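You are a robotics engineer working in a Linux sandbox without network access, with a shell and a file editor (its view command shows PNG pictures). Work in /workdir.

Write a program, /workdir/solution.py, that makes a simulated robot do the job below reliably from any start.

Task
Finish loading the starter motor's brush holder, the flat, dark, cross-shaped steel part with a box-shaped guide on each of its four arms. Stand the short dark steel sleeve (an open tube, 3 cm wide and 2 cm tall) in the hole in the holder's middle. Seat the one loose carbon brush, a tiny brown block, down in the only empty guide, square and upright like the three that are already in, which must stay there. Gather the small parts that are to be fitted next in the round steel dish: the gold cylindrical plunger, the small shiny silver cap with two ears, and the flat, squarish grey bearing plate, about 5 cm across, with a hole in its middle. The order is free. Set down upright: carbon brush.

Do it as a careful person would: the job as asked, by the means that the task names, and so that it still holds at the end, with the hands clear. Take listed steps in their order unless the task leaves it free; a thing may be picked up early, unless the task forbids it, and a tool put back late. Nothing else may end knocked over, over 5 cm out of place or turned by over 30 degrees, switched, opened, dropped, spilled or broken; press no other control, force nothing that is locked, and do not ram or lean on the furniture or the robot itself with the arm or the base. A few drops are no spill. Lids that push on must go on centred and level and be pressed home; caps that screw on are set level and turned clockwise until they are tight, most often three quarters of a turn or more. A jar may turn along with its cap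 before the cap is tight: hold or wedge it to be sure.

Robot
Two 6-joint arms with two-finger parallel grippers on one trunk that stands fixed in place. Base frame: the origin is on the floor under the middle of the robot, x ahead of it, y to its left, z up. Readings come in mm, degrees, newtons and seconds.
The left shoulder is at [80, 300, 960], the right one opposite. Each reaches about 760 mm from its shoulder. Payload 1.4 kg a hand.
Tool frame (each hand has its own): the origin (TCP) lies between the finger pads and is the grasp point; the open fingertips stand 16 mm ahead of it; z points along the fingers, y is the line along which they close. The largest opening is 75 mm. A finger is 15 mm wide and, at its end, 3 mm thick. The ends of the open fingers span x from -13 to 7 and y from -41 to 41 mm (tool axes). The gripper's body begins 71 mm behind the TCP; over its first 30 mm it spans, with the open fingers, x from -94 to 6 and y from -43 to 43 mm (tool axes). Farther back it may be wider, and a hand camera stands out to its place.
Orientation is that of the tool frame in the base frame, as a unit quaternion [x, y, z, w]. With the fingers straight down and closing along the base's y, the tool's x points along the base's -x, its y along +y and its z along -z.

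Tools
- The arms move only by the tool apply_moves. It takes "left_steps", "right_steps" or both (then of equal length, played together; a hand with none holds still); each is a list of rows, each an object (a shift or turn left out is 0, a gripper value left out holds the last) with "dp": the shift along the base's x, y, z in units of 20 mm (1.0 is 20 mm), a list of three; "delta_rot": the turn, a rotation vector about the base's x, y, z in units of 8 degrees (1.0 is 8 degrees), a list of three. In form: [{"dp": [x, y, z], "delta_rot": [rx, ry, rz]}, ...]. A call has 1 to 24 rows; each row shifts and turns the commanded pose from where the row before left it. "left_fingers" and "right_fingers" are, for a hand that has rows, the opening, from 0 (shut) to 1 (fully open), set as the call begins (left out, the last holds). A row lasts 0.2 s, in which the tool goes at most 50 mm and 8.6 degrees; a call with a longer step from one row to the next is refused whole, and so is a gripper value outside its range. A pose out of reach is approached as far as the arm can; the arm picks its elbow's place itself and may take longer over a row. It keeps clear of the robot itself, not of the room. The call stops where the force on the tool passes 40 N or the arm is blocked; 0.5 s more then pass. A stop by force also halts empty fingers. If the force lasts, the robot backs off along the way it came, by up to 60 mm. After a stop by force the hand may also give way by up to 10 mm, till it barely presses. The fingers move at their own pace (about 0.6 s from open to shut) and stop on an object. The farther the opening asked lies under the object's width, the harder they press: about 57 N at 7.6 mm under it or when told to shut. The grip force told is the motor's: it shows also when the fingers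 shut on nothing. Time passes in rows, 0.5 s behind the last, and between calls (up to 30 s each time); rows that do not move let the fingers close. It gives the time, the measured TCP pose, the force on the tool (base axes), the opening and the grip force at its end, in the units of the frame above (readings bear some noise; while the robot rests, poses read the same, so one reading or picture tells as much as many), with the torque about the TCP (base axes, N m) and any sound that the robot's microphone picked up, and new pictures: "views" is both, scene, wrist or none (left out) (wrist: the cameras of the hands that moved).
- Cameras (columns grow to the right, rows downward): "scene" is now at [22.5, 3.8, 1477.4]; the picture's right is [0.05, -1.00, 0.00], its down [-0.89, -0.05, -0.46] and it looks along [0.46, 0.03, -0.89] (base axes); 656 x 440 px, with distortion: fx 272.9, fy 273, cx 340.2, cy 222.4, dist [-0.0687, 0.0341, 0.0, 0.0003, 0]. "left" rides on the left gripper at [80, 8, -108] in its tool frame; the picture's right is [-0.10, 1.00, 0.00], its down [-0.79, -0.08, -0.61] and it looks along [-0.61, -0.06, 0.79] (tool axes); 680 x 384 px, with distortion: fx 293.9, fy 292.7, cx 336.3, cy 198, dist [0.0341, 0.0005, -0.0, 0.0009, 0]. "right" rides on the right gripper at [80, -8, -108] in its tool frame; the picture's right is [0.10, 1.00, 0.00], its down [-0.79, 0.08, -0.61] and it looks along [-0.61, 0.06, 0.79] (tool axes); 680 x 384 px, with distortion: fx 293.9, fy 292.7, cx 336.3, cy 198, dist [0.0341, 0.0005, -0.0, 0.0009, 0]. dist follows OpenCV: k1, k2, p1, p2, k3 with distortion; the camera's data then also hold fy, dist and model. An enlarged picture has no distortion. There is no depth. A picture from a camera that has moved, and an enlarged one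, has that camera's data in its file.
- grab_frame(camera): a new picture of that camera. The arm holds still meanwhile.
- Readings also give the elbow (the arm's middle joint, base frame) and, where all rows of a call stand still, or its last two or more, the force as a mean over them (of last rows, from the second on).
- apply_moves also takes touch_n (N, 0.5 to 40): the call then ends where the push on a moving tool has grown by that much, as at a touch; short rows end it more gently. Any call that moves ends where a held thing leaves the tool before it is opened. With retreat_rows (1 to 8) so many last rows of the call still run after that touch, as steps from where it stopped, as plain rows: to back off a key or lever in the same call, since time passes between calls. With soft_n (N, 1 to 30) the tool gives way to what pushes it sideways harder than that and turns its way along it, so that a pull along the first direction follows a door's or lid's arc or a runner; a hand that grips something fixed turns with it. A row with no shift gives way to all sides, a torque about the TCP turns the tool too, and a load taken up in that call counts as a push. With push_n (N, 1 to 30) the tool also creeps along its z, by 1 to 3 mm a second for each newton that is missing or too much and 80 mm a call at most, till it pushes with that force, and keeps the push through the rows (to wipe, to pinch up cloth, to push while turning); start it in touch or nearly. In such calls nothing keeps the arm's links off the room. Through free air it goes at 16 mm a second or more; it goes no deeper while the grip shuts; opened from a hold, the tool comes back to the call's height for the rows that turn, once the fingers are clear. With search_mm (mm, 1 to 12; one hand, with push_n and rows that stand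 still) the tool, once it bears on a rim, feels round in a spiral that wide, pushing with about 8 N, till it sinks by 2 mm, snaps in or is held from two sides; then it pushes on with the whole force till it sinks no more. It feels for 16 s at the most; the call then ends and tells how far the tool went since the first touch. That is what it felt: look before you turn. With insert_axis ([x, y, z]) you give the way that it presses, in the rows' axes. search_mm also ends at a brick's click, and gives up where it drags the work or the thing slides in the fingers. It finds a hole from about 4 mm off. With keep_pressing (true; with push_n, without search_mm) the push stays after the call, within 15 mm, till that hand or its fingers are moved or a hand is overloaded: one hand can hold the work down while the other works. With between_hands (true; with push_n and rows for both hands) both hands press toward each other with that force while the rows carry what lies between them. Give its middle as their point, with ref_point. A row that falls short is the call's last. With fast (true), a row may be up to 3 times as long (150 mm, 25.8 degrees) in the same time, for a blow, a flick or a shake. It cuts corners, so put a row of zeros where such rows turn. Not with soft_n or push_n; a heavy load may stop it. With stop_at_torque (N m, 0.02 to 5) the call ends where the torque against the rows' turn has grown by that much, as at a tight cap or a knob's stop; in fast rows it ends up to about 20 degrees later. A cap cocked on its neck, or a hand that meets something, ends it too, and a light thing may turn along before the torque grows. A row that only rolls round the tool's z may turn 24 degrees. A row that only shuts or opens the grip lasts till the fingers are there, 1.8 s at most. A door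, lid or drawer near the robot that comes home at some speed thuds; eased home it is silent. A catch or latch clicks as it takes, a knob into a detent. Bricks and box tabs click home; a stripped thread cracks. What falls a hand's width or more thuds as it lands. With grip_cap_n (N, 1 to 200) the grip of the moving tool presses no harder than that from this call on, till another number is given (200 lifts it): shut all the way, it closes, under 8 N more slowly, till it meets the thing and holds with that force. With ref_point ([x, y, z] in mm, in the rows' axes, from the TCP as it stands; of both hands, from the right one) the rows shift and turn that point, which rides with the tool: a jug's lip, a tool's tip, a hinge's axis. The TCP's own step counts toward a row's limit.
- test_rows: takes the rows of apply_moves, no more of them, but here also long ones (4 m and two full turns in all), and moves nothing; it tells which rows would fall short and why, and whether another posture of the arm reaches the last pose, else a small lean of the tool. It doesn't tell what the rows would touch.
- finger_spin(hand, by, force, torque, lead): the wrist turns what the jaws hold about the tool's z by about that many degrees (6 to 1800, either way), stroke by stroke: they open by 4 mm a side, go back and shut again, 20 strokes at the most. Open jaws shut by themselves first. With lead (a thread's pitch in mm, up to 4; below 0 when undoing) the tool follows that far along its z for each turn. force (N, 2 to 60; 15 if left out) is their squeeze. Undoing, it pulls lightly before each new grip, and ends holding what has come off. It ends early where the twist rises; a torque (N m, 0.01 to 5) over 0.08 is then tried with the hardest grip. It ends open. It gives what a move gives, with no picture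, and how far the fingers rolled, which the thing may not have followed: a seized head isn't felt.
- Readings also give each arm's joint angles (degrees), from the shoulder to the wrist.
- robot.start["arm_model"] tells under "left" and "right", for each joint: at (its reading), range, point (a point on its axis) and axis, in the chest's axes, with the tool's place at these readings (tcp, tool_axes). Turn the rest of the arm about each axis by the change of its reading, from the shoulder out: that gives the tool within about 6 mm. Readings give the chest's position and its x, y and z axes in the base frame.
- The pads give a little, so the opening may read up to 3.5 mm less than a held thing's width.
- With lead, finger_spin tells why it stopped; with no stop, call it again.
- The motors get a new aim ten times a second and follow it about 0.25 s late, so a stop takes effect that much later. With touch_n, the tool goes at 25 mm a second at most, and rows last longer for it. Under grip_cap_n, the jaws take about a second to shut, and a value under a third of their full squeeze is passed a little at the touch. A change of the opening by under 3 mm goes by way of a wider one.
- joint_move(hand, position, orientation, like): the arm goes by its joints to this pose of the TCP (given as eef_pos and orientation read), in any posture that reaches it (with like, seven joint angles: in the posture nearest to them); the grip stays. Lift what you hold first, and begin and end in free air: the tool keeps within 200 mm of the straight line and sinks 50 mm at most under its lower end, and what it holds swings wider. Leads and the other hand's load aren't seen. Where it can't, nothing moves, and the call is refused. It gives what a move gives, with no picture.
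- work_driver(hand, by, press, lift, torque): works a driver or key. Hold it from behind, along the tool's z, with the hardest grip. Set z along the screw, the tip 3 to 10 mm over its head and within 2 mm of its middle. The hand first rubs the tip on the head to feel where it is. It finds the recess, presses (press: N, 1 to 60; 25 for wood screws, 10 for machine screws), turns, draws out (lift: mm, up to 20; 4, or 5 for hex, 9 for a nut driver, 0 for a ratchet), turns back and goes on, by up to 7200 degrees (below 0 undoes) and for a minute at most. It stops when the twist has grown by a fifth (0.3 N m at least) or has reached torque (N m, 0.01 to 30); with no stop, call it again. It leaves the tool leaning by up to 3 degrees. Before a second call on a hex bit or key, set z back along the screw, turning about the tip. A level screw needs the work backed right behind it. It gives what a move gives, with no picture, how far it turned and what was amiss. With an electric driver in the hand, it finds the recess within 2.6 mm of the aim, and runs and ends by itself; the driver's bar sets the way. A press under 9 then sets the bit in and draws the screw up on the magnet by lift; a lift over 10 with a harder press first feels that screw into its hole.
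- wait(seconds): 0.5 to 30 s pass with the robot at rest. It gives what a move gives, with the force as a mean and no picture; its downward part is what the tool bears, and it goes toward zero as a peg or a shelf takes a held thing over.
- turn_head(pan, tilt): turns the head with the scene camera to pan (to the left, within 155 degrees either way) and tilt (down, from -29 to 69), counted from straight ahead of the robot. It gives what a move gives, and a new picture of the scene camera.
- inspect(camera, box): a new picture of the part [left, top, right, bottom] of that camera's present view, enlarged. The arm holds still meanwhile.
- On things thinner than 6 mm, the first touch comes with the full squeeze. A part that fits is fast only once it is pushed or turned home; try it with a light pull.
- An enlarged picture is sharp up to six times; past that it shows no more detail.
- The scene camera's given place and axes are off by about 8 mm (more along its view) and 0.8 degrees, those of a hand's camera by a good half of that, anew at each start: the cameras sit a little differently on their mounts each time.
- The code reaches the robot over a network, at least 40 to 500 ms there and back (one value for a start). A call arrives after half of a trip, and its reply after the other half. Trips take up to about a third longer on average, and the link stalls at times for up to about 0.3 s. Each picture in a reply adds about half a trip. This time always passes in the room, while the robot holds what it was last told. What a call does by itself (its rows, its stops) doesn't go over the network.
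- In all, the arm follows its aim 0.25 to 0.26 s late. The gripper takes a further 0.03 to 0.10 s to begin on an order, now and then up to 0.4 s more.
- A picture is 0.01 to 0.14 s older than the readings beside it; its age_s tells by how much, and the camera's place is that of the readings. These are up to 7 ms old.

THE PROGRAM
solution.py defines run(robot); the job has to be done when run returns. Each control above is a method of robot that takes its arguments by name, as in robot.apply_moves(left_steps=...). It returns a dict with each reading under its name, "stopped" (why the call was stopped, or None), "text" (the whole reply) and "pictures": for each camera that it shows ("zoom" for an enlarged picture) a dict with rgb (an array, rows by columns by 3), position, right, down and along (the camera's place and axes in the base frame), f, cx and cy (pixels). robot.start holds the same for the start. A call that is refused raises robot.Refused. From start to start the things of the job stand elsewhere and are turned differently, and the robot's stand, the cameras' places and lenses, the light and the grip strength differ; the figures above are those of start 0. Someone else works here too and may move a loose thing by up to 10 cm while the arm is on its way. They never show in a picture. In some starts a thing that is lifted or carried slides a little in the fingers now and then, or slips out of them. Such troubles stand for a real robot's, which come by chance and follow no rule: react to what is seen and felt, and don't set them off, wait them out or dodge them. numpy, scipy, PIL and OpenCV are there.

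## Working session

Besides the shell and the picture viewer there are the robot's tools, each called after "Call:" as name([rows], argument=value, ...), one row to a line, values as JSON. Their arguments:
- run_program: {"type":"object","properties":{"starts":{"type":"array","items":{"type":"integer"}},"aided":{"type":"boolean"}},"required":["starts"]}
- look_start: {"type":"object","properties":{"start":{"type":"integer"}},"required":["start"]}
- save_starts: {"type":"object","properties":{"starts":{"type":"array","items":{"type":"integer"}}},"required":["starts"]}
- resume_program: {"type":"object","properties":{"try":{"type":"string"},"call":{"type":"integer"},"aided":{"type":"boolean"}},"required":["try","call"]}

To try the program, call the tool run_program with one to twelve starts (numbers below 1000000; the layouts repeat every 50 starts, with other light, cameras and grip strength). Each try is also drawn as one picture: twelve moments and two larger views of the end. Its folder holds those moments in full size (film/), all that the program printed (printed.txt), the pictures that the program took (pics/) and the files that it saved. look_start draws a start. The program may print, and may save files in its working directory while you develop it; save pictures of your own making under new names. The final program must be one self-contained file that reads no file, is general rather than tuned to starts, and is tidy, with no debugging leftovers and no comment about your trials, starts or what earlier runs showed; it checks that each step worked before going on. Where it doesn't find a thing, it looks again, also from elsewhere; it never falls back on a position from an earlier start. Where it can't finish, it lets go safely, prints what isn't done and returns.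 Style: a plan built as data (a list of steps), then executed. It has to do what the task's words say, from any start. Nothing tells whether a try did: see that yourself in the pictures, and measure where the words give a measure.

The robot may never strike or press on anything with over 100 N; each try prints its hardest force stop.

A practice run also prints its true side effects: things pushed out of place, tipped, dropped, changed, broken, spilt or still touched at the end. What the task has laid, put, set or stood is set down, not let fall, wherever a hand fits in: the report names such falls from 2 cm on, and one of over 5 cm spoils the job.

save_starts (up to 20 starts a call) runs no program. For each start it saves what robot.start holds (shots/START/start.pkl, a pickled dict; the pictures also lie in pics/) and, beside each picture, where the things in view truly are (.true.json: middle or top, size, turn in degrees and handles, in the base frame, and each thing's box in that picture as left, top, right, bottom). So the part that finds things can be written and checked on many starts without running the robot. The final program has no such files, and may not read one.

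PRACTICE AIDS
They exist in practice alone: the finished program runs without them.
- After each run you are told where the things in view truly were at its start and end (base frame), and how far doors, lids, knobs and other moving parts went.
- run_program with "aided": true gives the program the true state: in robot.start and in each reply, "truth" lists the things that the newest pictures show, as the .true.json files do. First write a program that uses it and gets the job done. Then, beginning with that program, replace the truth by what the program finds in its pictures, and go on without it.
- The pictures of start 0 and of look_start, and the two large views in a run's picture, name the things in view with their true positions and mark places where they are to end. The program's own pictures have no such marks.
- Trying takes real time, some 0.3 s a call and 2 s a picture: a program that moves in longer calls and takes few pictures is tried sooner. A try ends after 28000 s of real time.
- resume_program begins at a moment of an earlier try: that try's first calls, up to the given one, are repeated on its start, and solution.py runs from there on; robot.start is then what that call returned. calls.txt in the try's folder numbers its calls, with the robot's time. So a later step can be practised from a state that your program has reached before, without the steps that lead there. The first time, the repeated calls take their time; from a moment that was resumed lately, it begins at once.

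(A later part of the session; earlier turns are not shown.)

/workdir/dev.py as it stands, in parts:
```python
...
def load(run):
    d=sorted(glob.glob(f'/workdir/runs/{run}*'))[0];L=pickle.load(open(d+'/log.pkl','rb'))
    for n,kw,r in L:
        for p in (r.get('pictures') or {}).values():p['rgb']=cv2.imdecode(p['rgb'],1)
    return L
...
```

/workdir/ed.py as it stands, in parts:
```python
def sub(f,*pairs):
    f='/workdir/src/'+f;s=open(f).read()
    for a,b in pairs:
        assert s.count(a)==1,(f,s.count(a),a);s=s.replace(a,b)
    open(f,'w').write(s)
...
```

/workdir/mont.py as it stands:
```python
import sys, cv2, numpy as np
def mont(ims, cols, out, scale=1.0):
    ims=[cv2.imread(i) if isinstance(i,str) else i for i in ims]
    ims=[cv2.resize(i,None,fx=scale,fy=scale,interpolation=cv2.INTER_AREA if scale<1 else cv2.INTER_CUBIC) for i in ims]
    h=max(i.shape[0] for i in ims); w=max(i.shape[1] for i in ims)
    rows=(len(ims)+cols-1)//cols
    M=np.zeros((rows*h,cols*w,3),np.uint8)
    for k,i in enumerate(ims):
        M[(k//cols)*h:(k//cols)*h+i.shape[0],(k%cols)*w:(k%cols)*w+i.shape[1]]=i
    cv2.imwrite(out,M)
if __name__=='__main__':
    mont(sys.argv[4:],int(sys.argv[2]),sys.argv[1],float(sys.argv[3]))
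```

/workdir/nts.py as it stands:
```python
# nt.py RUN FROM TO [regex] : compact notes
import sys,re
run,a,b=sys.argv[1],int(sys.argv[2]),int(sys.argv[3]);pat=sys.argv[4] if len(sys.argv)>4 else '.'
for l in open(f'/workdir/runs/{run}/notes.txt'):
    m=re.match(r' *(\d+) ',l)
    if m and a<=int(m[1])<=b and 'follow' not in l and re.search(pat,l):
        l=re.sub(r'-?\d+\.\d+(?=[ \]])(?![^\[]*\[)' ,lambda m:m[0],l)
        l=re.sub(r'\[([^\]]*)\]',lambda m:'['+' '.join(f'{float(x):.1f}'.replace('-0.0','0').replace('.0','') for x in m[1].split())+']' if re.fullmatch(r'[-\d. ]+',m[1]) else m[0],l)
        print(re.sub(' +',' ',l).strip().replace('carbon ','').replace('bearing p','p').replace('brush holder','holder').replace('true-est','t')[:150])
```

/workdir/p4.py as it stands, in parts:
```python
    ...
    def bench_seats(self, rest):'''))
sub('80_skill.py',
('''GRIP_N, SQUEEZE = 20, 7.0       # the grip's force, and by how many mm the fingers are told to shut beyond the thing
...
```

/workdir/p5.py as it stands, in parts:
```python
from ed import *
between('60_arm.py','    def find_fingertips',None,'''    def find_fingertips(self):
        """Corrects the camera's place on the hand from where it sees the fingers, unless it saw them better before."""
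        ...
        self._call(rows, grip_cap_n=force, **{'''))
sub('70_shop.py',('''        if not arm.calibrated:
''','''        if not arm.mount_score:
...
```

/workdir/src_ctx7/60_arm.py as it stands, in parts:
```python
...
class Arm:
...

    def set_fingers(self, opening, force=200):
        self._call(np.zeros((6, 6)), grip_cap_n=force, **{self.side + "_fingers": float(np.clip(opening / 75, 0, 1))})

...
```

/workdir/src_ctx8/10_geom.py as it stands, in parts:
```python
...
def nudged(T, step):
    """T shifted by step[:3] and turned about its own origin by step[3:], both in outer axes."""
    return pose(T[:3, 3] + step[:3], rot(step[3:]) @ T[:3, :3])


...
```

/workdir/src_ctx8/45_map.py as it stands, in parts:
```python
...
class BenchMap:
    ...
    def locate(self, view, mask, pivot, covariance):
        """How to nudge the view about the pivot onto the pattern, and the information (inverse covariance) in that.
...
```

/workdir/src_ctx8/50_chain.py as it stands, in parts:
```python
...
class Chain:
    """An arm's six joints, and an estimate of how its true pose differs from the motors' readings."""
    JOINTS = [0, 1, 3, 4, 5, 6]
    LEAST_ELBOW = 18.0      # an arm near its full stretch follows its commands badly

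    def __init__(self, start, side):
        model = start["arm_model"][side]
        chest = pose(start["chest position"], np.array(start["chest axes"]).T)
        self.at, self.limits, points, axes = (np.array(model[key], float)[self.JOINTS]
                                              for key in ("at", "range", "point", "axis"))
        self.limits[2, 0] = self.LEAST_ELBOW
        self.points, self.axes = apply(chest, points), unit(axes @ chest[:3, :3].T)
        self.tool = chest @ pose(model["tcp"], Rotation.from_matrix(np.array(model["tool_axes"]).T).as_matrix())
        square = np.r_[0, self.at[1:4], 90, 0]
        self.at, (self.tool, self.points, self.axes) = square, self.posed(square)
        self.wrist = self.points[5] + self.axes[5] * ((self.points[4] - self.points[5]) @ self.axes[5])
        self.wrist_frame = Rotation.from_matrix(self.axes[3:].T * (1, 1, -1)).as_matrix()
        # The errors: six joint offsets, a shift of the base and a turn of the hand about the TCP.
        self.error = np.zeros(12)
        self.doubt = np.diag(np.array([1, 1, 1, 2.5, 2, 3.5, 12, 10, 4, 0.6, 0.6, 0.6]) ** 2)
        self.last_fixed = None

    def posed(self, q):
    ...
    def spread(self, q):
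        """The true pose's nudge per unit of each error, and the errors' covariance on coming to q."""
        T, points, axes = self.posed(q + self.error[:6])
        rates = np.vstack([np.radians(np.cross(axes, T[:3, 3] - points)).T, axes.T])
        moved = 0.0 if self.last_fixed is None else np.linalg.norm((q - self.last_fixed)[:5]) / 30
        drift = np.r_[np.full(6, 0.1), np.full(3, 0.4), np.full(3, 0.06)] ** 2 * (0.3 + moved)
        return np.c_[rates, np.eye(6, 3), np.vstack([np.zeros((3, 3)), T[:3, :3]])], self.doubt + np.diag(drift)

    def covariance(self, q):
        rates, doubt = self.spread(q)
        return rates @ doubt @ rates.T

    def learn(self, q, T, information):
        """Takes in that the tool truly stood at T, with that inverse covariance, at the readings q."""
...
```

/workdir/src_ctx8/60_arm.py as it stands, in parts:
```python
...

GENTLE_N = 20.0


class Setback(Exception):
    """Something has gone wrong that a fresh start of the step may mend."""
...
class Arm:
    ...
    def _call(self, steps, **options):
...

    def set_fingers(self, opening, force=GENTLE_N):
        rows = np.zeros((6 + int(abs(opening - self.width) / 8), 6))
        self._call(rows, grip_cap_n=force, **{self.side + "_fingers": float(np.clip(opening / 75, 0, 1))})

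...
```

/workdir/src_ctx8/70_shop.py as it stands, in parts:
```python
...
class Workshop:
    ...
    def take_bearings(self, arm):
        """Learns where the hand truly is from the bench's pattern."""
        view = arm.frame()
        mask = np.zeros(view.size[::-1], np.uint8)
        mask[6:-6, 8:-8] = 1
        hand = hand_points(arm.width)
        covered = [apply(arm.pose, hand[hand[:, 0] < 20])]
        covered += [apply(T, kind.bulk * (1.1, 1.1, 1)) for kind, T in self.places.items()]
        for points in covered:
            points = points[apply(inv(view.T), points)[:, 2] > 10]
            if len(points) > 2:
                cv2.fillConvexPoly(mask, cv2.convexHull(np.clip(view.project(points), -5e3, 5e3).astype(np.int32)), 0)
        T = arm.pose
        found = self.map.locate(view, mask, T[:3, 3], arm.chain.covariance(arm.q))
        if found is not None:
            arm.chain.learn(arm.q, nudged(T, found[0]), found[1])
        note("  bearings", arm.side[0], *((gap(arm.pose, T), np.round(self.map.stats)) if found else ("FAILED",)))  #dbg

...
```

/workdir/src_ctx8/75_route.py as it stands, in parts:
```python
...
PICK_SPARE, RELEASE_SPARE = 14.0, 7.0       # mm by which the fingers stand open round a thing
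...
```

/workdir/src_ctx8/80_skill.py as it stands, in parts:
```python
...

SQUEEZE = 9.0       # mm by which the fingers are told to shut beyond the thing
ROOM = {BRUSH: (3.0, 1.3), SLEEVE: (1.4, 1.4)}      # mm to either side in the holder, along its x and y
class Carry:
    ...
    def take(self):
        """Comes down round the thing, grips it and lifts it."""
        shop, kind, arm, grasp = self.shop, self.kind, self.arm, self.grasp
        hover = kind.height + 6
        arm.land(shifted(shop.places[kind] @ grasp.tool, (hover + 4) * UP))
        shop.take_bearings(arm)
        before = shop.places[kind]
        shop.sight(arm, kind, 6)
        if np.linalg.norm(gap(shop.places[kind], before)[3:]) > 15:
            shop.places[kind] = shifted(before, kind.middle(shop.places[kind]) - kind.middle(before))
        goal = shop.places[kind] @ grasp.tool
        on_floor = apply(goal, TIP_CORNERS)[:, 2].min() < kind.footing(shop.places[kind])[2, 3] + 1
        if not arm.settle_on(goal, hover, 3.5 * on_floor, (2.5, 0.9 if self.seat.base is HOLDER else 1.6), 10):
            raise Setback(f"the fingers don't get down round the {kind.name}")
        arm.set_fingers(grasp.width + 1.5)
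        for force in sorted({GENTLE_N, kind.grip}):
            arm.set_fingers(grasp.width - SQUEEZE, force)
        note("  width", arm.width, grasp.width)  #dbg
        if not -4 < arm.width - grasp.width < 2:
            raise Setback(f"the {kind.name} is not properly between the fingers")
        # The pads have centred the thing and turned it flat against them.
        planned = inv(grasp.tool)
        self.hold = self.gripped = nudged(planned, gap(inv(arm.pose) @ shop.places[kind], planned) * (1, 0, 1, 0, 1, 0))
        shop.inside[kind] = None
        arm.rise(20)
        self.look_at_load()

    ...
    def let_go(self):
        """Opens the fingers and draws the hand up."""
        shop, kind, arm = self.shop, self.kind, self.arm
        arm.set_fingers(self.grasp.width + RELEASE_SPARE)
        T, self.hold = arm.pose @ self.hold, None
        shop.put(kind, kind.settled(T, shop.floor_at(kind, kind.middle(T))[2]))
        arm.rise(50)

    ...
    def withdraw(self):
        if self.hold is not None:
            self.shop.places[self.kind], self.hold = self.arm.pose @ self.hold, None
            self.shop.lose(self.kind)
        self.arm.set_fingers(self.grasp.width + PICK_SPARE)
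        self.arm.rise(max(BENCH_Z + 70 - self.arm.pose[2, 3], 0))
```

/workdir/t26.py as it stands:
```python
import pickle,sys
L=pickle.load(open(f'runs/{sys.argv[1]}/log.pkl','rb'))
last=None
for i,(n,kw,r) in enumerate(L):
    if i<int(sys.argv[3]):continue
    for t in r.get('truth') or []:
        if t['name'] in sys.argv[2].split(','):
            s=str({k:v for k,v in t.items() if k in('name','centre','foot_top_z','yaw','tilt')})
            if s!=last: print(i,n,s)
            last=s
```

View /workdir/v/a.jpg

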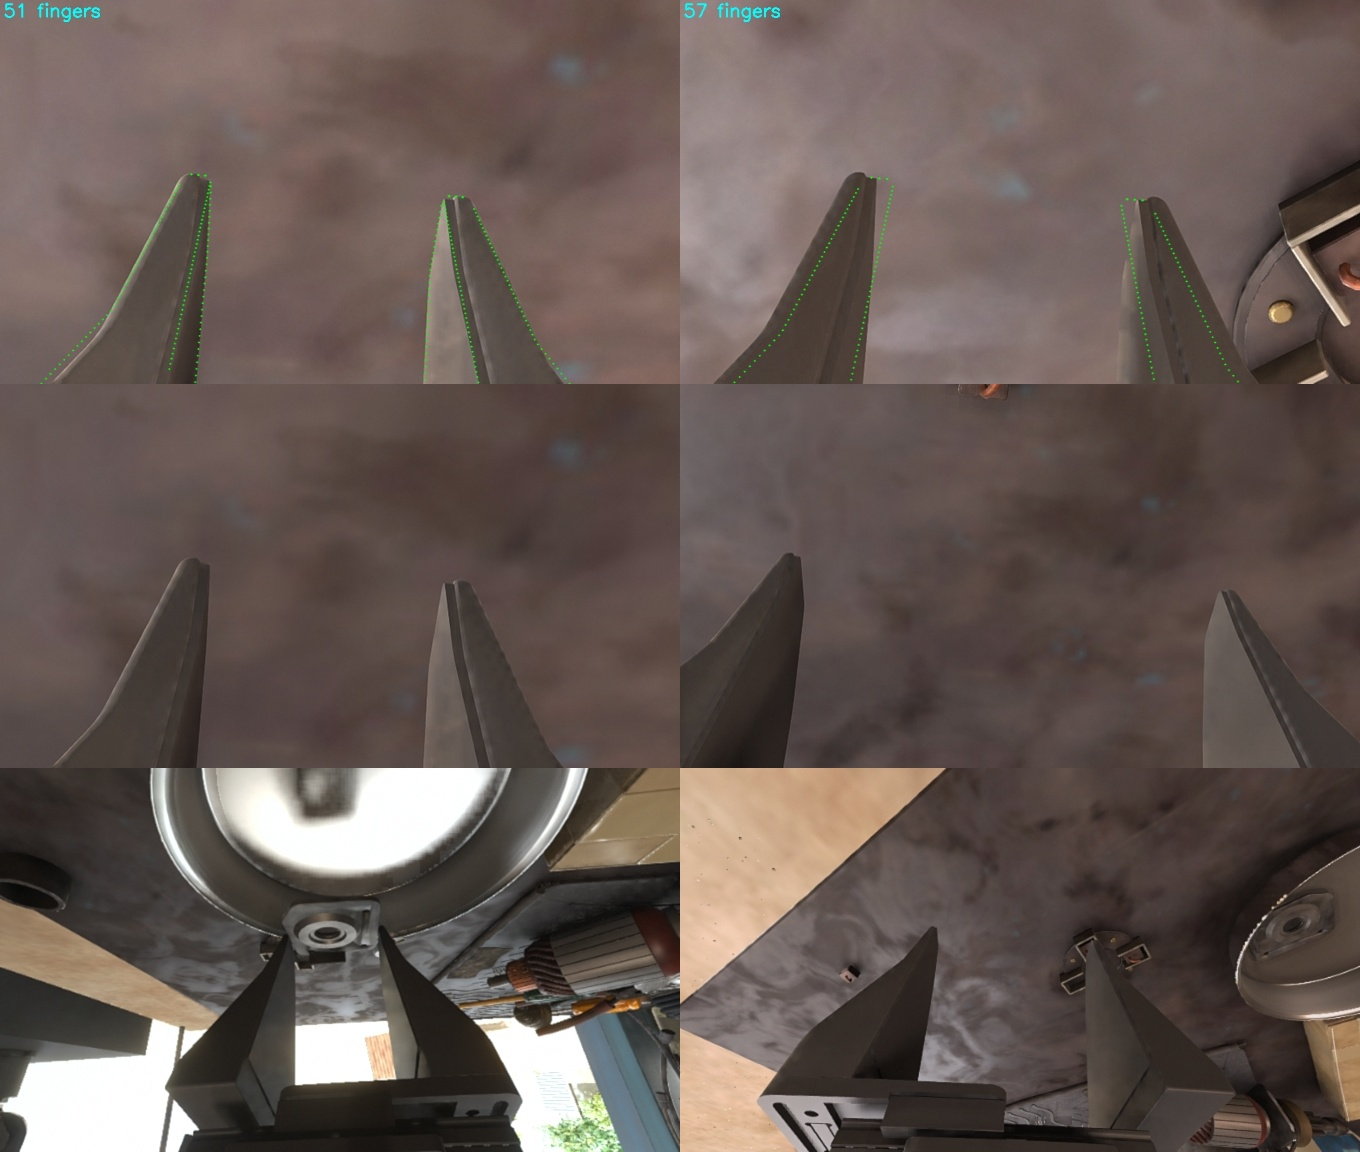

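```bash
cd /workdir && cat > t48.py <<'E'
import pickle,glob,sys
import numpy as np
for d in sorted(glob.glob('runs/024_start5[2358]')+glob.glob('runs/020_start6[14]')):
    L=pickle.load(open(d+'/log.pkl','rb'));w={h:L[0][2][h+'_gripper_width'] for h in('left','right')};out=[]
    for n,(name,kw,r) in enumerate(L[:130]):
        for h in w:
            if h+'_fingers' in kw and h=='right':
                nxt=next((x[2][h+'_gripper_width'] for x in L[n+1:] if h+'_gripper_width' in x[2]),0)
                clk=next((x[2]['clock'] for x in L[:n][::-1] if 'clock' in x[2]),0)
                out.append(f"{w[h]:.0f}>{kw[h+'_fingers']*75:.0f}@{kw['grip_cap_n']:.0f}:{r[h+'_gripper_width']:.1f},{nxt:.1f}({len(kw[h+'_steps'])}r {r['clock']-clk:.1f}s)")
            w[h]=r.get(h+'_gripper_width',w[h])
    print(d[5:],*out[:7])
L=pickle.load(open('runs/024_start55/log.pkl','rb'));print(L[48][2]['text'][:500])
E
python t48.py
```

```text
020_start61 75>22@200:22.1,75.0(6r 2.2s) 22>75@200:75.0,75.0(6r 4.1s) 75>26@200:25.7,25.7(6r 2.9s) 26>13@20:13.7,10.4(6r 2.4s) 14>4@20:10.4,10.4(6r 2.0s) 10>18@20:18.2,18.2(6r 3.5s)
020_start64 75>22@200:22.0,74.6(6r 2.3s) 22>75@200:74.6,74.6(6r 3.7s) 75>36@200:35.7,35.7(6r 2.7s) 36>23@20:23.7,21.1(6r 2.2s) 24>15@20:21.1,21.1(6r 2.1s) 21>29@20:29.0,29.0(6r 2.0s)
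024_start52 75>22@20:21.4,75.0(12r 6.5s) 21>75@20:75.0,75.0(12r 4.0s) 75>26@20:25.5,25.5(12r 7.1s) 26>26@20:25.5,25.5(6r 2.1s) 26>26@20:25.5,25.5(6r 9.5s) 26>13@20:12.5,10.6(7r 2.8s) 12>2@20:10.6,10.6(7r 2.4s)
024_start53 75>22@20:21.7,74.8(12r 6.3s) 22>75@20:74.8,74.8(12r 3.6s) 75>36@20:35.8,35.8(10r 5.8s) 36>23@20:23.7,21.0(7r 2.6s) 24>13@20:21.0,21.0(7r 2.3s) 21>29@20:29.0,29.0(6r 1.9s) 29>26@20:25.9,25.9(6r 1.8s)
024_start55 75>22@20:27.1,74.8(12r 6.8s) 27>75@20:74.8,74.8(11r 3.4s) 75>22@20:23.5,75.0(12r 6.7s) 24>75@20:75.0,36.2(12r 3.7s) 75>36@20:36.2,36.2(10r 8.3s) 36>36@20:36.2,36.2(6r 1.8s) 36>36@20:36.2,36.2(6r 8.5s)
024_start58 75>22@20:22.2,74.6(12r 6.2s) 22>75@20:74.6,74.6(12r 3.6s) 75>36@20:35.7,35.7(10r 5.9s) 36>23@20:23.2,20.8(7r 2.4s) 23>13@20:20.8,20.8(7r 2.2s) 21>29@20:29.2,29.2(7r 2.3s)
clock: 116.1
left_eef_pos: [255.5, 489.7, 997.7]
left_orientation: [0.012, 0.993, 0.001, 0.114]
left_contact_force: [-0.5, -1.3, -1.6]
left_mean force: [-0.51, -1.21, -1.6]
left_ft_torque: [0.05, -0.02, 0.01]
left_gripper_width: 50.2
left_grip_force: 0.0
left_joint angles: [-43.3, -1.8, 0.0, 101.3, 70.9, 81.0, -43.9]
left_elbow: [68.0, 304.7, 1224.5]
right_eef_pos: [371.7, -331.0, 886.2]
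right_orientation: [-0.003, 1.0, -0.002, 0.003]
right_contact_force: [-1.2, -0.6, -0.3]
right_mean force: [-1
```

```bash
cd /workdir && cat > p6.py <<'E'
from ed import *
sub('60_arm.py',('''        rows = np.zeros((6 + int(abs(opening - self.width) / 8), 6))
        self._call(rows, grip_cap_n=force, **{''','''        """Sets the opening. Under less than their full force, the fingers creep toward it."""
        self._call(np.zeros((6, 6)), grip_cap_n=force, **{'''),
('def set_fingers(self, opening, force=GENTLE_N):','def set_fingers(self, opening, force=200):'),
('''GENTLE_N = 20.0


''',''))
sub('80_skill.py',('''SQUEEZE = 9.0 ''','''GENTLE_N = 20.0
SQUEEZE = 9.0 '''),
('arm.set_fingers(grasp.width + 1.5)','arm.set_fingers(grasp.width + 1.5, GENTLE_N)'),
('arm.set_fingers(self.grasp.width + RELEASE_SPARE)','arm.set_fingers(self.grasp.width + RELEASE_SPARE, GENTLE_N)'),
('self.arm.set_fingers(self.grasp.width + PICK_SPARE)','self.arm.set_fingers(self.grasp.width + PICK_SPARE, GENTLE_N)'))
sub('50_chain.py',('''        self.doubt = np.diag(np.array([1, 1, 1, 2.5, 2, 3.5, 12, 10, 4, 0.6, 0.6, 0.6]) ** 2)
        self.last_fixed = None
''','''        self.doubt, self.last_fixed = self.FIRST_DOUBT, None
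'''),
('''follows its commands badly
''','''follows its commands badly
    FIRST_DOUBT = np.diag(np.array([1, 1, 1, 2.5, 2, 3.5, 12, 10, 4, 0.6, 0.6, 0.6]) ** 2)
'''),
('''    def covariance(self, q):
        rates, doubt = self.spread(q)
        return rates @ doubt @ rates.T
''','''    def covariance(self, q, more_doubt):
        rates, doubt = self.spread(q)
        return rates @ (doubt + more_doubt) @ rates.T
'''))
sub('70_shop.py',('''        found = self.map.locate(view, mask, T[:3, 3], arm.chain.covariance(arm.q))
        if found is not None:
            arm.chain.learn(arm.q, nudged(T, found[0]), found[1])
''','''        for more_doubt in (0, Chain.FIRST_DOUBT):
            found = self.map.locate(view, mask, T[:3, 3], arm.chain.covariance(arm.q, more_doubt))
            if found is not None:
                arm.chain.doubt = arm.chain.doubt + more_doubt
                arm.chain.learn(arm.q, nudged(T, found[0]), found[1])
                break
'''),
('''if found else ("FAILED",)))''','''if found else ("FAILED",)), "LOOSE" if found and np.ndim(more_doubt) else "")'''))
E
python p6.py
cat > t49.py <<'E'
# grips of a kind: lean, miss in tool-ish axes, width
import sys,re,glob,numpy as np
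for d in sorted(sum([glob.glob(f'runs/{p}*') for p in sys.argv[2:]],[])):
    cur=None
    for l in open(d+'/notes.txt'):
        if ' route ' in l:
            cur=re.search(r'(left|right) lean (-?\d+) closing (-?\d+)',l) if sys.argv[1] in l else None;ns=0
        elif cur and 'settle miss' in l: m=np.array(re.search(r'\[(.*)\]',l)[1].split(),float);ns+=1
        elif cur and ' width ' in l:
            c=np.radians(int(cur[3]));w=float(l.split()[2])
            print(d[5:].replace('_start','/'),l.split()[0],cur[1][0],'lean',cur[2],f"across {m[0]*np.cos(c)+m[1]*np.sin(c):.1f} along {m[0]*np.sin(c)-m[1]*np.cos(c):.1f} z {m[2]:.1f} n{ns} w {w}",'BAD' if abs(w-float(l.split()[3]))>4 else '');cur=None
E
python t49.py "carbon brush" 020 023_start[67] 024_start5[23689] 024_start6
```

```text
020/50 119 r lean -20 across -0.1 along -0.1 z -0.1 n2 w 10.6 
020/61 110 r lean -35 across -1.5 along 0.7 z 0.4 n1 w 10.4 
020/63 110 r lean -35 across -0.3 along -0.2 z 0.8 n1 w 10.5 
020/64 143 r lean 0 across -0.4 along -0.2 z -0.2 n2 w 10.6 
020/64 190 r lean -10 across 0.9 along 0.8 z 0.6 n6 w 10.5 
020/66 115 r lean 20 across -0.2 along 0.7 z -0.2 n1 w 10.2 
020/77 136 r lean 30 across -1.1 along 0.2 z -0.7 n1 w 10.4 
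020/77 157 r lean -35 across 0.2 along 0.9 z -0.3 n1 w 10.2 
023/61 127 r lean -35 across -0.2 along -0.6 z -0.5 n2 w 10.6 
023/64 116 r lean 0 across 1.5 along -1.2 z 0.7 n2 w 2.9 BAD
023/64 142 r lean -30 across -0.7 along 0.4 z -0.1 n3 w 10.3 
023/66 116 r lean 20 across 0.5 along 0.7 z -0.0 n2 w 10.2 
023/77 141 r lean 30 across -1.0 along 1.1 z 1.0 n2 w 10.1 
023/77 162 r lean -35 across -2.1 along 0.4 z 0.1 n1 w 10.3 
024/52 126 r lean -35 across 0.3 along -0.7 z -0.0 n1 w 10.6 
024/53 138 r lean 0 across -0.5 along 0.5 z 0.7 n1 w 2.8 BAD
024/53 161 r lean -10 across -0.3 along 1.5 z -0.5 n1 w 10.2 
024/56 134 r lean -10 across -0.5 along -0.0 z -0.5 n1 w 10.3 
024/58 161 r lean 20 across -0.4 along -0.9 z 0.9 n1 w 10.4 
024/58 182 r lean -35 across 0.1 along 0.7 z -0.4 n1 w 10.3 
024/59 161 r lean -30 across -0.2 along 1.2 z 0.7 n3 w 2.9 BAD
024/59 186 r lean -30 across 0.2 along -0.8 z -0.2 n2 w 10.1 
024/60 134 r lean -35 across -0.3 along 0.4 z 0.6 n1 w 10.5 
024/62 110 r lean 0 across -0.5 along -0.0 z -0.4 n1 w 10.7 
024/68 121 r lean -35 across -1.7 along 0.9 z -0.4 n5 w 10.5 
024/69 110 r lean -35 across 1.8 along 0.3 z 0.7 n1 w 10.8 
```

```bash
cd /workdir && for s in 52 56 59 60; do n=$(grep "SETBACK.*not where" runs/024_start$s/notes.txt | head -1 | awk '{print $1}'); echo == $s $n; python nts.py 024_start$s $((n-6)) $n | tail -5; done; for s in 52 56 59 60; do n=$(grep "SETBACK.*not where" runs/024_start$s/notes.txt | head -1 | awk '{printf "%03d",$1}'); ls runs/024_start$s/o${n}_*.jpg; done > v/l.txt; python mont.py v/a.jpg 2 0.7 $(cat v/l.txt)
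```

```text
== 52 103
97 bearings r [2.2 -1.2 0.5 2.3 -1.1 1.1] [62 116 2]
99 bearings r [0.2 -1.7 -0.6 -0.2 0.1 0] [142 202 2]
102 bearings r [0.7 0.6 -0.5 0 -0.3 0.3] [88 140 4]
103 sight brush 0.0 52 [-10.3 -4.8 0 0 0 90] | t [27 -88.4 0 -91.4]
103 SETBACK seat the brush in the empty guide the brush is not where it should be
== 56 112
106 bearings r [-2.2 3.5 1.1 0.1 -0.9 -4.9] [83 170 2]
108 bearings r [-0.2 -1.5 -0.6 -0.1 0.3 0.1] [111 200 2]
111 bearings r [1.5 1 -0.4 -0.1 -0.4 0] [144 217 8]
112 sight brush 0.0 83 [13.8 -6.3 0 0 0 -180] | t [-0.2 55.3 0 177.9]
112 SETBACK seat the brush in the empty guide the brush is not where it should be
== 59 134
130 bearings r [0.9 -1.6 1.1 0.5 -0.7 0] [53 134 5]
131 sight brush 0.82 65 [0.5 -0.3 -0.1 -0.1 0 2] | t [3.3 0.6 0.1 -0.8]
133 bearings r [-0.2 -0.1 -0.3 0.2 -0.2 0] [66 142 1]
134 sight brush 0.0 41 [-3.2 5.7 0 0 0 0.1] | t [72.5 -79.1 0.1 -6.8]
134 SETBACK seat the brush in the empty guide the brush is not where it should be
== 60 50
46 bearings l FAILED
47 sight cap 0.66 265 [1.1 -0.2 1.8 0 0 0.2] | t [-9.3 -1.5 -1.8 -149]
49 bearings l FAILED
50 sight cap 0.0 249 [4.2 2.5 0.1 0 0.1 15.2] | t [40.4 40 -1.8 -160.2]
50 SETBACK lay the cap in the dish the cap is not where it should be
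```

View /workdir/v/a.jpg

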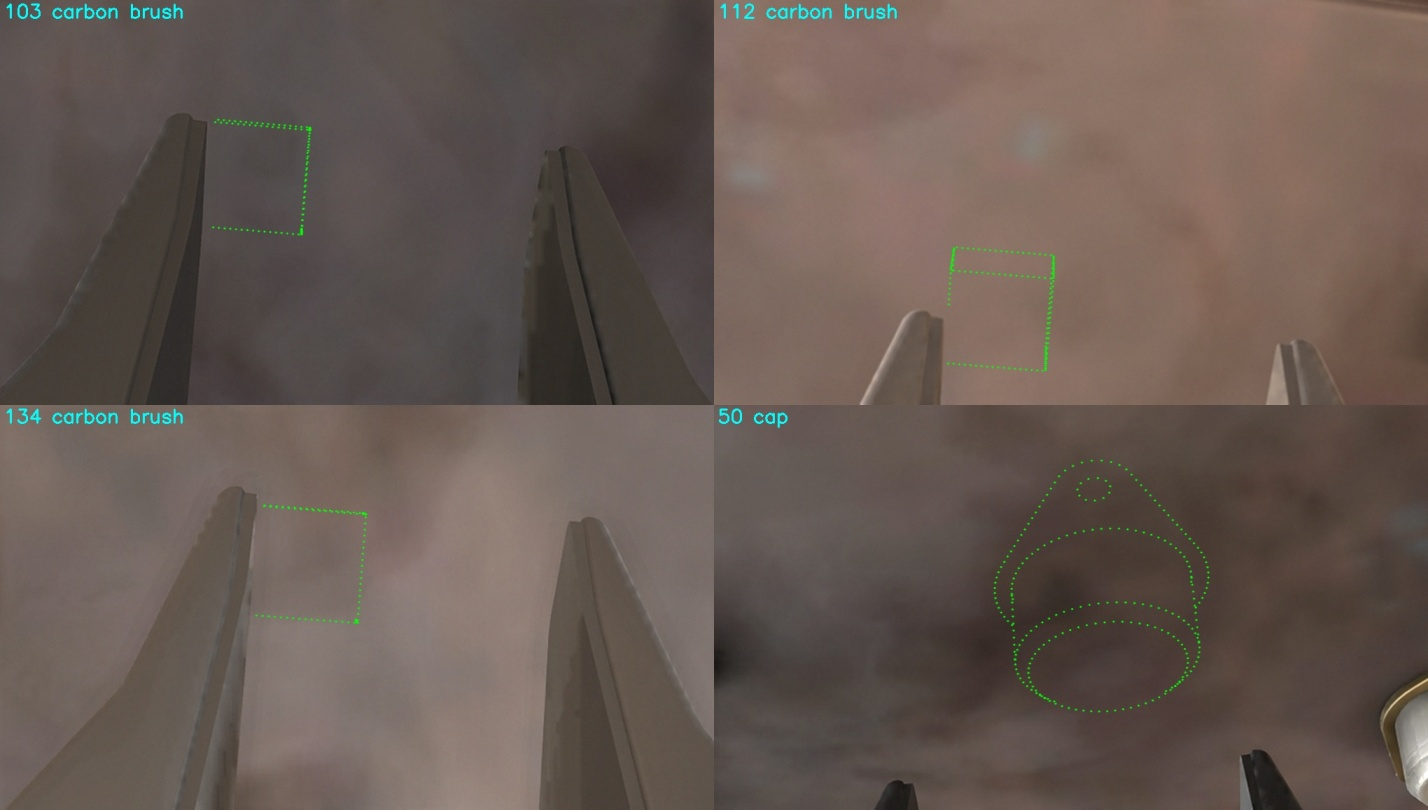

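```bash
cd /workdir && cat > t50.py <<'E'
# per insertion: z miss at grip, list of 'off seat' heights, holder travel
import sys,re,glob,pickle,numpy as np
for d in sorted(sum([glob.glob(f'runs/{p}*') for p in sys.argv[2:]],[])):
    L=pickle.load(open(d+'/log.pkl','rb'));H=[];h=None
    for _,_,r in L:
        h=next((t['centre'] for t in r.get('truth') or [] if t['name']=='brush holder'),h);H.append(h)
    cur=None
    def flush(n):
        if cur and cur['z']: print(d[5:].replace('_start','/'),cur['n'],cur['lean'],'grip',cur['g'],'tries',sum(z>12 for z in cur['z']) if 'brush' in sys.argv[1] else sum(z>16 for z in cur['z']),'low',[z for z in cur['z'] if z<(12 if 'brush' in sys.argv[1] else 16)][-8:],'drag',np.subtract(H[min(n,len(H)-1)],H[cur['n']])[:2].astype(int) if H[cur['n']] else '')
    for l in open(d+'/notes.txt'):
        if not re.match(r' *\d+ ',l):continue
        n=int(l.split()[0])
        if ' route ' in l or 'spot brush holder' in l:
            flush(n);cur=dict(n=n,z=[],g=None,lean=re.search(r'lean (-?\d+)',l)[1]) if ' route '+sys.argv[1] in l else None
        elif cur and 'settle miss' in l and not cur['z']: cur['g']=round(float(re.search(r'\[(.*)\]',l)[1].split()[2]),1)
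        elif cur and 'off seat' in l: cur['z'].append(round(float(re.search(r'\[(.*)\]',l)[1].split()[2]),1))
E
python t50.py "carbon brush" 023_start[67] 024_start5[23689] 024_start6; python t50.py sleeve 023_start[67] 024_start5[23689] 024_start6
```

```text
023/61 106 -35 grip -0.5 tries 1 low [6.7, 6.8] drag [0 0]
023/64 128 -30 grip -0.1 tries 2 low [4.0, 4.3] drag [0 0]
023/66 102 20 grip -0.0 tries 1 low [4.6, 4.5] drag [0 0]
023/77 150 -35 grip 0.1 tries 3 low [6.3, 4.9, 4.6] drag [1 0]
024/52 114 -35 grip -0.0 tries 1 low [5.4, 5.6] drag [0 0]
024/53 150 -10 grip -0.5 tries 1 low [4.2, 4.3] drag [0 0]
024/56 123 -10 grip -0.5 tries 2 low [4.2, 4.2] drag [0 0]
024/58 170 -35 grip -0.4 tries 2 low [7.0, 5.7, 5.9] drag [0 0]
024/59 174 -30 grip -0.2 tries 1 low [4.7, 5.9] drag [0 0]
024/60 120 -35 grip 0.6 tries 2 low [9.0, 5.5, 3.5] drag [0 0]
024/62 90 0 grip -0.4 tries 1 low [5.3, 5.5] drag [0 0]
024/68 103 -35 grip -0.4 tries 2 low [3.8, 4.1] drag [0 0]
024/69 90 -35 grip 0.7 tries 1 low [5.0, 5.0] drag [0 0]
023/61 148 -30 grip -0.2 tries 2 low [7.0, 3.4, 7.7, 0.7] drag [2 1]
023/64 189 -35 grip -0.2 tries 6 low [6.7, 7.2, 3.5, 6.0, 3.6, 7.1, 0.7] drag [1 1]
023/66 136 -30 grip -0.5 tries 2 low [7.1, 0.8] drag [0 0]
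023/77 192 -35 grip 0.1 tries 4 low [5.7, 0.9, 7.0, 2.5, 5.8, 0.5] drag [2 1]
024/52 147 -35 grip -0.1 tries 1 low [7.1, 1.2] drag [ 0 -1]
024/53 182 -30 grip 0.6 tries 4 low [6.9, 0.7, 6.9, 0.8, 6.7, 2.9, 6.3, 0.8] drag [3 1]
024/56 158 37 grip 0.7 tries 5 low [6.8, 3.3, 5.0, 0.8, 5.4, 3.3, 5.8, 2.5] drag [ 13 -13]
024/58 230 -35 grip -0.4 tries 1 low [9.6, 1.1] drag [0 0]
024/59 207 -35 grip -0.4 tries 13 low [5.9, 7.5, 3.0, 7.1, 3.1, 4.3, 7.0, 0.3] drag [1 0]
024/60 160 -20 grip 0.5 tries 5 low [7.2, 6.8, 2.9, 6.8, 2.9, 7.7, 0.3] drag [4 1]
024/62 130 -20 grip 0.0 tries 1 low [6.9, 0.2] drag [0 0]
024/68 145 -30 grip -0.3 tries 2 low [8.3, 0.6] drag [0 0]
024/69 130 -30 grip -0.3 tries 4 low [6.2, 1.1, 5.8, 1.4, 7.1, 1.1] drag [0 1]
```

```bash
cd /workdir && python nts.py 024_start56 158 235 | grep -v "bearings\|spot" | cut -c1-110 | head -70; python t26.py 024_start56 "brush holder" 158 | cut -c1-100 | head -12
```

```text
158 sight brush 0.73 91 [-0.3 1 0.4 -0.1 -0.1 0.8] | t [3.7 -3 -0.5 0]
158 test brush [24.9 -0.7 4.5 0.4 0.1 1]
158 route sleeve 2.14 left lean 37 closing 75 holder [0 0 0] 60
164 sight sleeve 0.61 275 [-0.3 0.2 0.4 0 0 0] | t [3.5 -3.4 -0.3 -4]
167 sight sleeve 0.73 258 [-0.1 0 0.2 0 0 0] | t [3.6 -3.3 -0.5 -4]
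169 settle miss [-0.7 -0.6 0.7 0.1 0.2 -0.1]
172 width 29.2 30.6
174 slid? 0.62 0.62 [-0.2 0.1 -0.2 0.1 0.2 -0.1]
174 load sleeve 0.62 238 [-0.3 0.1 -0.1 0.1 0.1 -0.1] 29.2 | t [3 -3.6 -0.5 -4]
176 slid? 0.67 0.67 [0 0 0 0 0 0]
176 load sleeve 0.67 238 [-0.3 0.1 0 0.1 0.1 -0.1] 29.2 | t [2.7 -1.8 -3 -4.2]
178 sight holder 0.71 816 [-0.8 0.7 1.5 0.1 0 -0.2] | t [3.8 -3.6 -0.4 0.3]
181 slid? 0.67 0.67 [0.2 0 -0.3 0 0.1 0]
181 load sleeve 0.67 238 [-0.2 0.1 -0.1 0 0.1 0] 29.2 | t [3.9 -3.2 -1.3 -4.6]
183 sight holder 0.71 648 [0.4 0.1 -0.5 0.3 -0.3 0.3] | t [3.4 -3.7 0.1 0]
183 off seat [-0.5 -1.7 15.6 -0.6 0 -0.2]
185 slid? 0.65 0.66 [-0.1 0 -0.1 0 -0.6 0]
185 load sleeve 0.65 238 [-0.3 0.1 0 0.1 0.1 0] 29.2 | t [3.2 -4 -0.2 -5]
187 sight holder 0.71 667 [0.2 -0.2 -0.2 0 0 -0.1] | t [3.2 -3.4 0.3 0.1]
187 off seat [0.9 -1 19.5 -0.1 -0.3 0]
188 off seat [0.2 0.2 7.4 0.2 0.1 -0.2]
190 slid? 0.58 0.6 [0.3 0 -0.3 0 1.7 0]
190 load sleeve 0.58 236 [-0.3 0.1 0 0 0.3 0] 29.2 | t [3.6 -3.3 0.2 -4.7]
192 sight holder 0.68 616 [0.7 -0.9 -0.1 0 0 0.1] | t [3.5 -3.5 0.4 0]
192 off seat [1.4 1.2 3.5 0.4 -0.2 -0.2]
194 slid? 0.65 0.65 [0.1 0 -0.1 0 -0.2 0]
194 load sleeve 0.65 238 [-0.3 0.1 0 0 0.1 0] 29.2 | t [3 -2.9 -0.2 -4.2]
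196 sight holder 0.7 665 [0.6 -0.8 0.1 0 -0.1 0.4] | t [2.9 -2.7 0.3 -0.4]
196 off seat [-0.1 -0.1 18.4 0.1 -0.2 -0.2]
197 off seat [0.2 -0.1 6.8 -0.1 0.2 0]
199 slid? 0.52 0.55 [0.3 0 -0.4 0 1.8 0]
199 load sleeve 0.52 238 [-0.4 0.1 0.1 0 0.1 0] 29.2 | t [2.5 -3.2 -0.6 -4.2]
201 sight holder 0.68 593 [3 -2.9 -0.1 0 0 0] | t [2.9 -2.8 0.4 -0.4]
201 off seat [2 0.3 3.3 0.9 -1.1 -0.2]
203 slid? 0.62 0.62 [0.2 0 -0.3 0 0 0]
203 load sleeve 0.62 238 [-0.3 0.1 0 0 0.1 0] 29.2 | t [3.1 -2 -0.9 -4.3]
205 sight holder 0.71 668 [0.5 -1.1 0 0 0 0.2] | t [3.4 -2.8 0.5 0.4]
205 off seat [-0.7 0.1 18.8 0.1 0.1 -0.3]
206 off seat [0.1 -0.2 5 -0.1 0 -0.1]
208 slid? 0.55 0.59 [0.4 0 -0.6 0 1.8 0]
208 load sleeve 0.55 236 [-0.3 0.1 0 0 1 0] 29.2 | t [2.7 -3.2 -0.4 -4.5]
210 sight holder 0.66 599 [0.6 -0.9 0 0 0 0.3] | t [2.9 -2.9 0.5 0.1]
210 off seat [0.9 0.7 0.8 -0.3 0.2 -0.4]
212 slid? 0.61 0.62 [0.1 0 -0.1 0 -0.7 0]
212 load sleeve 0.61 238 [-0.3 0.1 0 0 0.2 0] 29.2 | t [3.4 -2.1 -0.4 -4.9]
214 sight holder 0.71 659 [1.4 -1.4 0 0 -0.1 0.3] | t [3.5 -2.5 0.4 -0.2]
214 off seat [-0.7 -0.5 19.1 0.5 -0.7 -0.3]
215 off seat [0 -0.5 5.4 -0.4 0.2 -0.2]
217 slid? 0.54 0.56 [0.3 0 -0.3 0 1.8 0]
217 load sleeve 0.54 238 [-0.5 0.1 0.2 0 0.1 0] 29.2 | t [2.1 -3.2 -0.7 -5.2]
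219 sight holder 0.68 596 [3.1 -3.1 0 0 0 0.2] | t [3.4 -3.4 0.5 -0.5]
219 off seat [1.6 0.6 3.3 0.9 -1 -0.4]
221 slid? 0.65 0.65 [0.2 0 -0.3 0 0.1 0]
221 load sleeve 0.65 238 [-0.3 0.1 0 0 0.1 0] 29.2 | t [3 -2.4 -0.5 -4.4]
223 sight holder 0.71 665 [0.7 -1 0 0 0 0.3] | t [3.7 -3.5 0.5 0.2]
223 off seat [-1.3 -0.1 17.7 -0.1 0.2 -0.4]
224 off seat [-0.9 -0.4 5.8 -0.1 0.3 0]
226 slid? 0.54 0.55 [0.1 0 -0.1 0 1.7 0]
226 load sleeve 0.54 236 [-0.5 0.1 0.3 0 0 0] 29.2 | t [2.4 -2.7 0 -4.9]
228 sight holder 0.67 607 [2.3 -2.1 0 0 0 0.3] | t [3.4 -2.3 0.5 -0.1]
228 off seat [0.7 0.5 2.5 0.6 -0.8 -0.2]
232 sight holder 0.76 642 [-0.1 -0.1 -0.1 0 0 -0.1] | t [3.5 -2.2 0.6 0]
233 sight sleeve 0.74 240 [0.4 -0.1 0.2 0 0.2 0] | t [3.8 -2.6 -0.2 -4.8]
233 test sleeve [0.6 0.7 0.8 -0.1 0.2 59.8]
158 inspect {'name': 'brush holder', 'centre': [520.0, -100.0, 806.0], 'yaw': -90.0, 'tilt': 0, 'foo
189 apply_moves {'name': 'brush holder', 'centre': [521.0, -101.0, 806.0], 'yaw': -90.0, 'tilt': 0, 
198 apply_moves {'name': 'brush holder', 'centre': [524.0, -104.0, 806.0], 'yaw': -90.0, 'tilt': 0, 
202 apply_moves {'name': 'brush holder', 'centre': [525.0, -105.0, 806.0], 'yaw': -89.0, 'tilt': 0, 
207 apply_moves {'name': 'brush holder', 'centre': [525.0, -106.0, 806.0], 'yaw': -89.0, 'tilt': 0, 
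211 apply_moves {'name': 'brush holder', 'centre': [527.0, -107.0, 806.0], 'yaw': -89.0, 'tilt': 0, 
216 apply_moves {'name': 'brush holder', 'centre': [530.0, -111.0, 806.0], 'yaw': -89.0, 'tilt': 0, 
220 apply_moves {'name': 'brush holder', 'centre': [531.0, -112.0, 806.0], 'yaw': -88.0, 'tilt': 0, 
225 apply_moves {'name': 'brush holder', 'centre': [533.0, -113.0, 806.0], 'yaw': -88.0, 'tilt': 0, 
```

```bash
cd /workdir && cat > t51.py <<'E'
# sleeve press stage: lateral miss before, and lateral motion of the tool in the press (base xy)
import sys,re,glob,pickle,numpy as np
np.set_printoptions(precision=1,suppress=True,floatmode='fixed',sign=' ')
A=[]
for d in sorted(sum([glob.glob(f'runs/{p}*') for p in sys.argv[1:]],[])):
    L=pickle.load(open(d+'/log.pkl','rb'));cur=None;out=[]
    for l in open(d+'/notes.txt'):
        if not re.match(r' *\d+ ',l):continue
        n=int(l.split()[0])
        if ' route ' in l: cur=re.search(r'(left|right) lean (-?\d+)',l) if 'sleeve' in l else None
        elif cur and 'off seat' in l and L[n][0]=='apply_moves' and L[n+1][0]=='apply_moves' and L[n+2][0]=='inspect' and len(L[n+1][1][cur[1]+'_steps'])<12:
            m=np.array(re.search(r'\[(.*)\]',l)[1].split(),float);h=cur[1];m=np.array([m[1],-m[0],m[2]])
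            mv=np.subtract(L[n+1][2][h+'_eef_pos'],L[n][2][h+'_eef_pos']);out.append(f"{m[:2]}>{mv[:2]}");A.append(np.r_[m,mv]);lean=cur[1][0]+cur[2]
    if out:print(d[5:].replace('_start','/'),lean,*out)
A=np.array(A);print(A.mean(0),A.std(0),(A[:,:2]+A[:,3:5]).std(0))
E
python t51.py 023_start[67] 024_start5[235689] 024_start6 | tr -s ' '
```

```text
023/61 r-30 [ 0.9 -0.5]>[ 0.9 1.5] [ 0.6 0.4]>[ 0.1 0.3]
023/64 r-35 [-1.2 -0.5]>[ 2.3 2.3] [-1.3 -0.3]>[ 2.5 0.5] [-1.2 0.2]>[ 1.1 0.4]
023/66 r-30 [ 0.3 1.2]>[ 0.9 -0.4]
023/77 r-35 [ 1.1 0.2]>[ 0.1 -0.1] [ 0.5 -0.5]>[ 0.7 0.6] [ 1.2 0.2]>[-0.3 -0.5]
024/52 r-35 [ 0.3 0.2]>[ 0.1 -0.8]
024/53 r-30 [-0.3 0.6]>[ 1.2 0.3] [ 0.3 0.7]>[ 0.4 0.3] [ 0.5 0.6]>[ 1.0 -0.4] [ 0.3 0.1]>[-0.1 1.2]
024/55 r0 [ 1.0 -0.7]>[-1.3 0.8]
024/56 l37 [ 0.2 -0.2]>[ 1.5 -1.3] [-0.1 -0.2]>[ 2.7 -3.6] [-0.2 -0.1]>[ 1.7 -1.1] [-0.5 0.0]>[ 4.5 -2.7] [-0.4 0.9]>[ 2.9 -2.5]
024/58 r-35 [ 1.1 1.1]>[-1.1 -0.1]
024/59 r-35 [-1.0 0.3]>[ 2.4 0.5] [-0.6 -0.0]>[ 2.1 0.9] [-0.2 1.3]>[ 0.0 -0.4]
024/60 r-20 [ 0.5 -0.1]>[ 1.2 0.7] [ 1.2 0.6]>[ 0.9 0.5] [ 0.4 0.5]>[ 0.2 -0.2]
024/62 r-20 [-0.8 -0.5]>[ 0.8 0.1]
024/68 r-30 [-0.5 0.6]>[ 1.0 0.0]
024/69 r-30 [ 0.3 -0.8]>[ 0.1 1.4] [-0.4 0.6]>[ 1.1 0.6] [ 0.8 0.1]>[-0.3 -0.1]
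[ 0.1 0.2 6.9 1.0 -0.0 -5.4] [ 0.7 0.5 0.9 1.2 1.2 1.7] [ 0.9 1.2]
```

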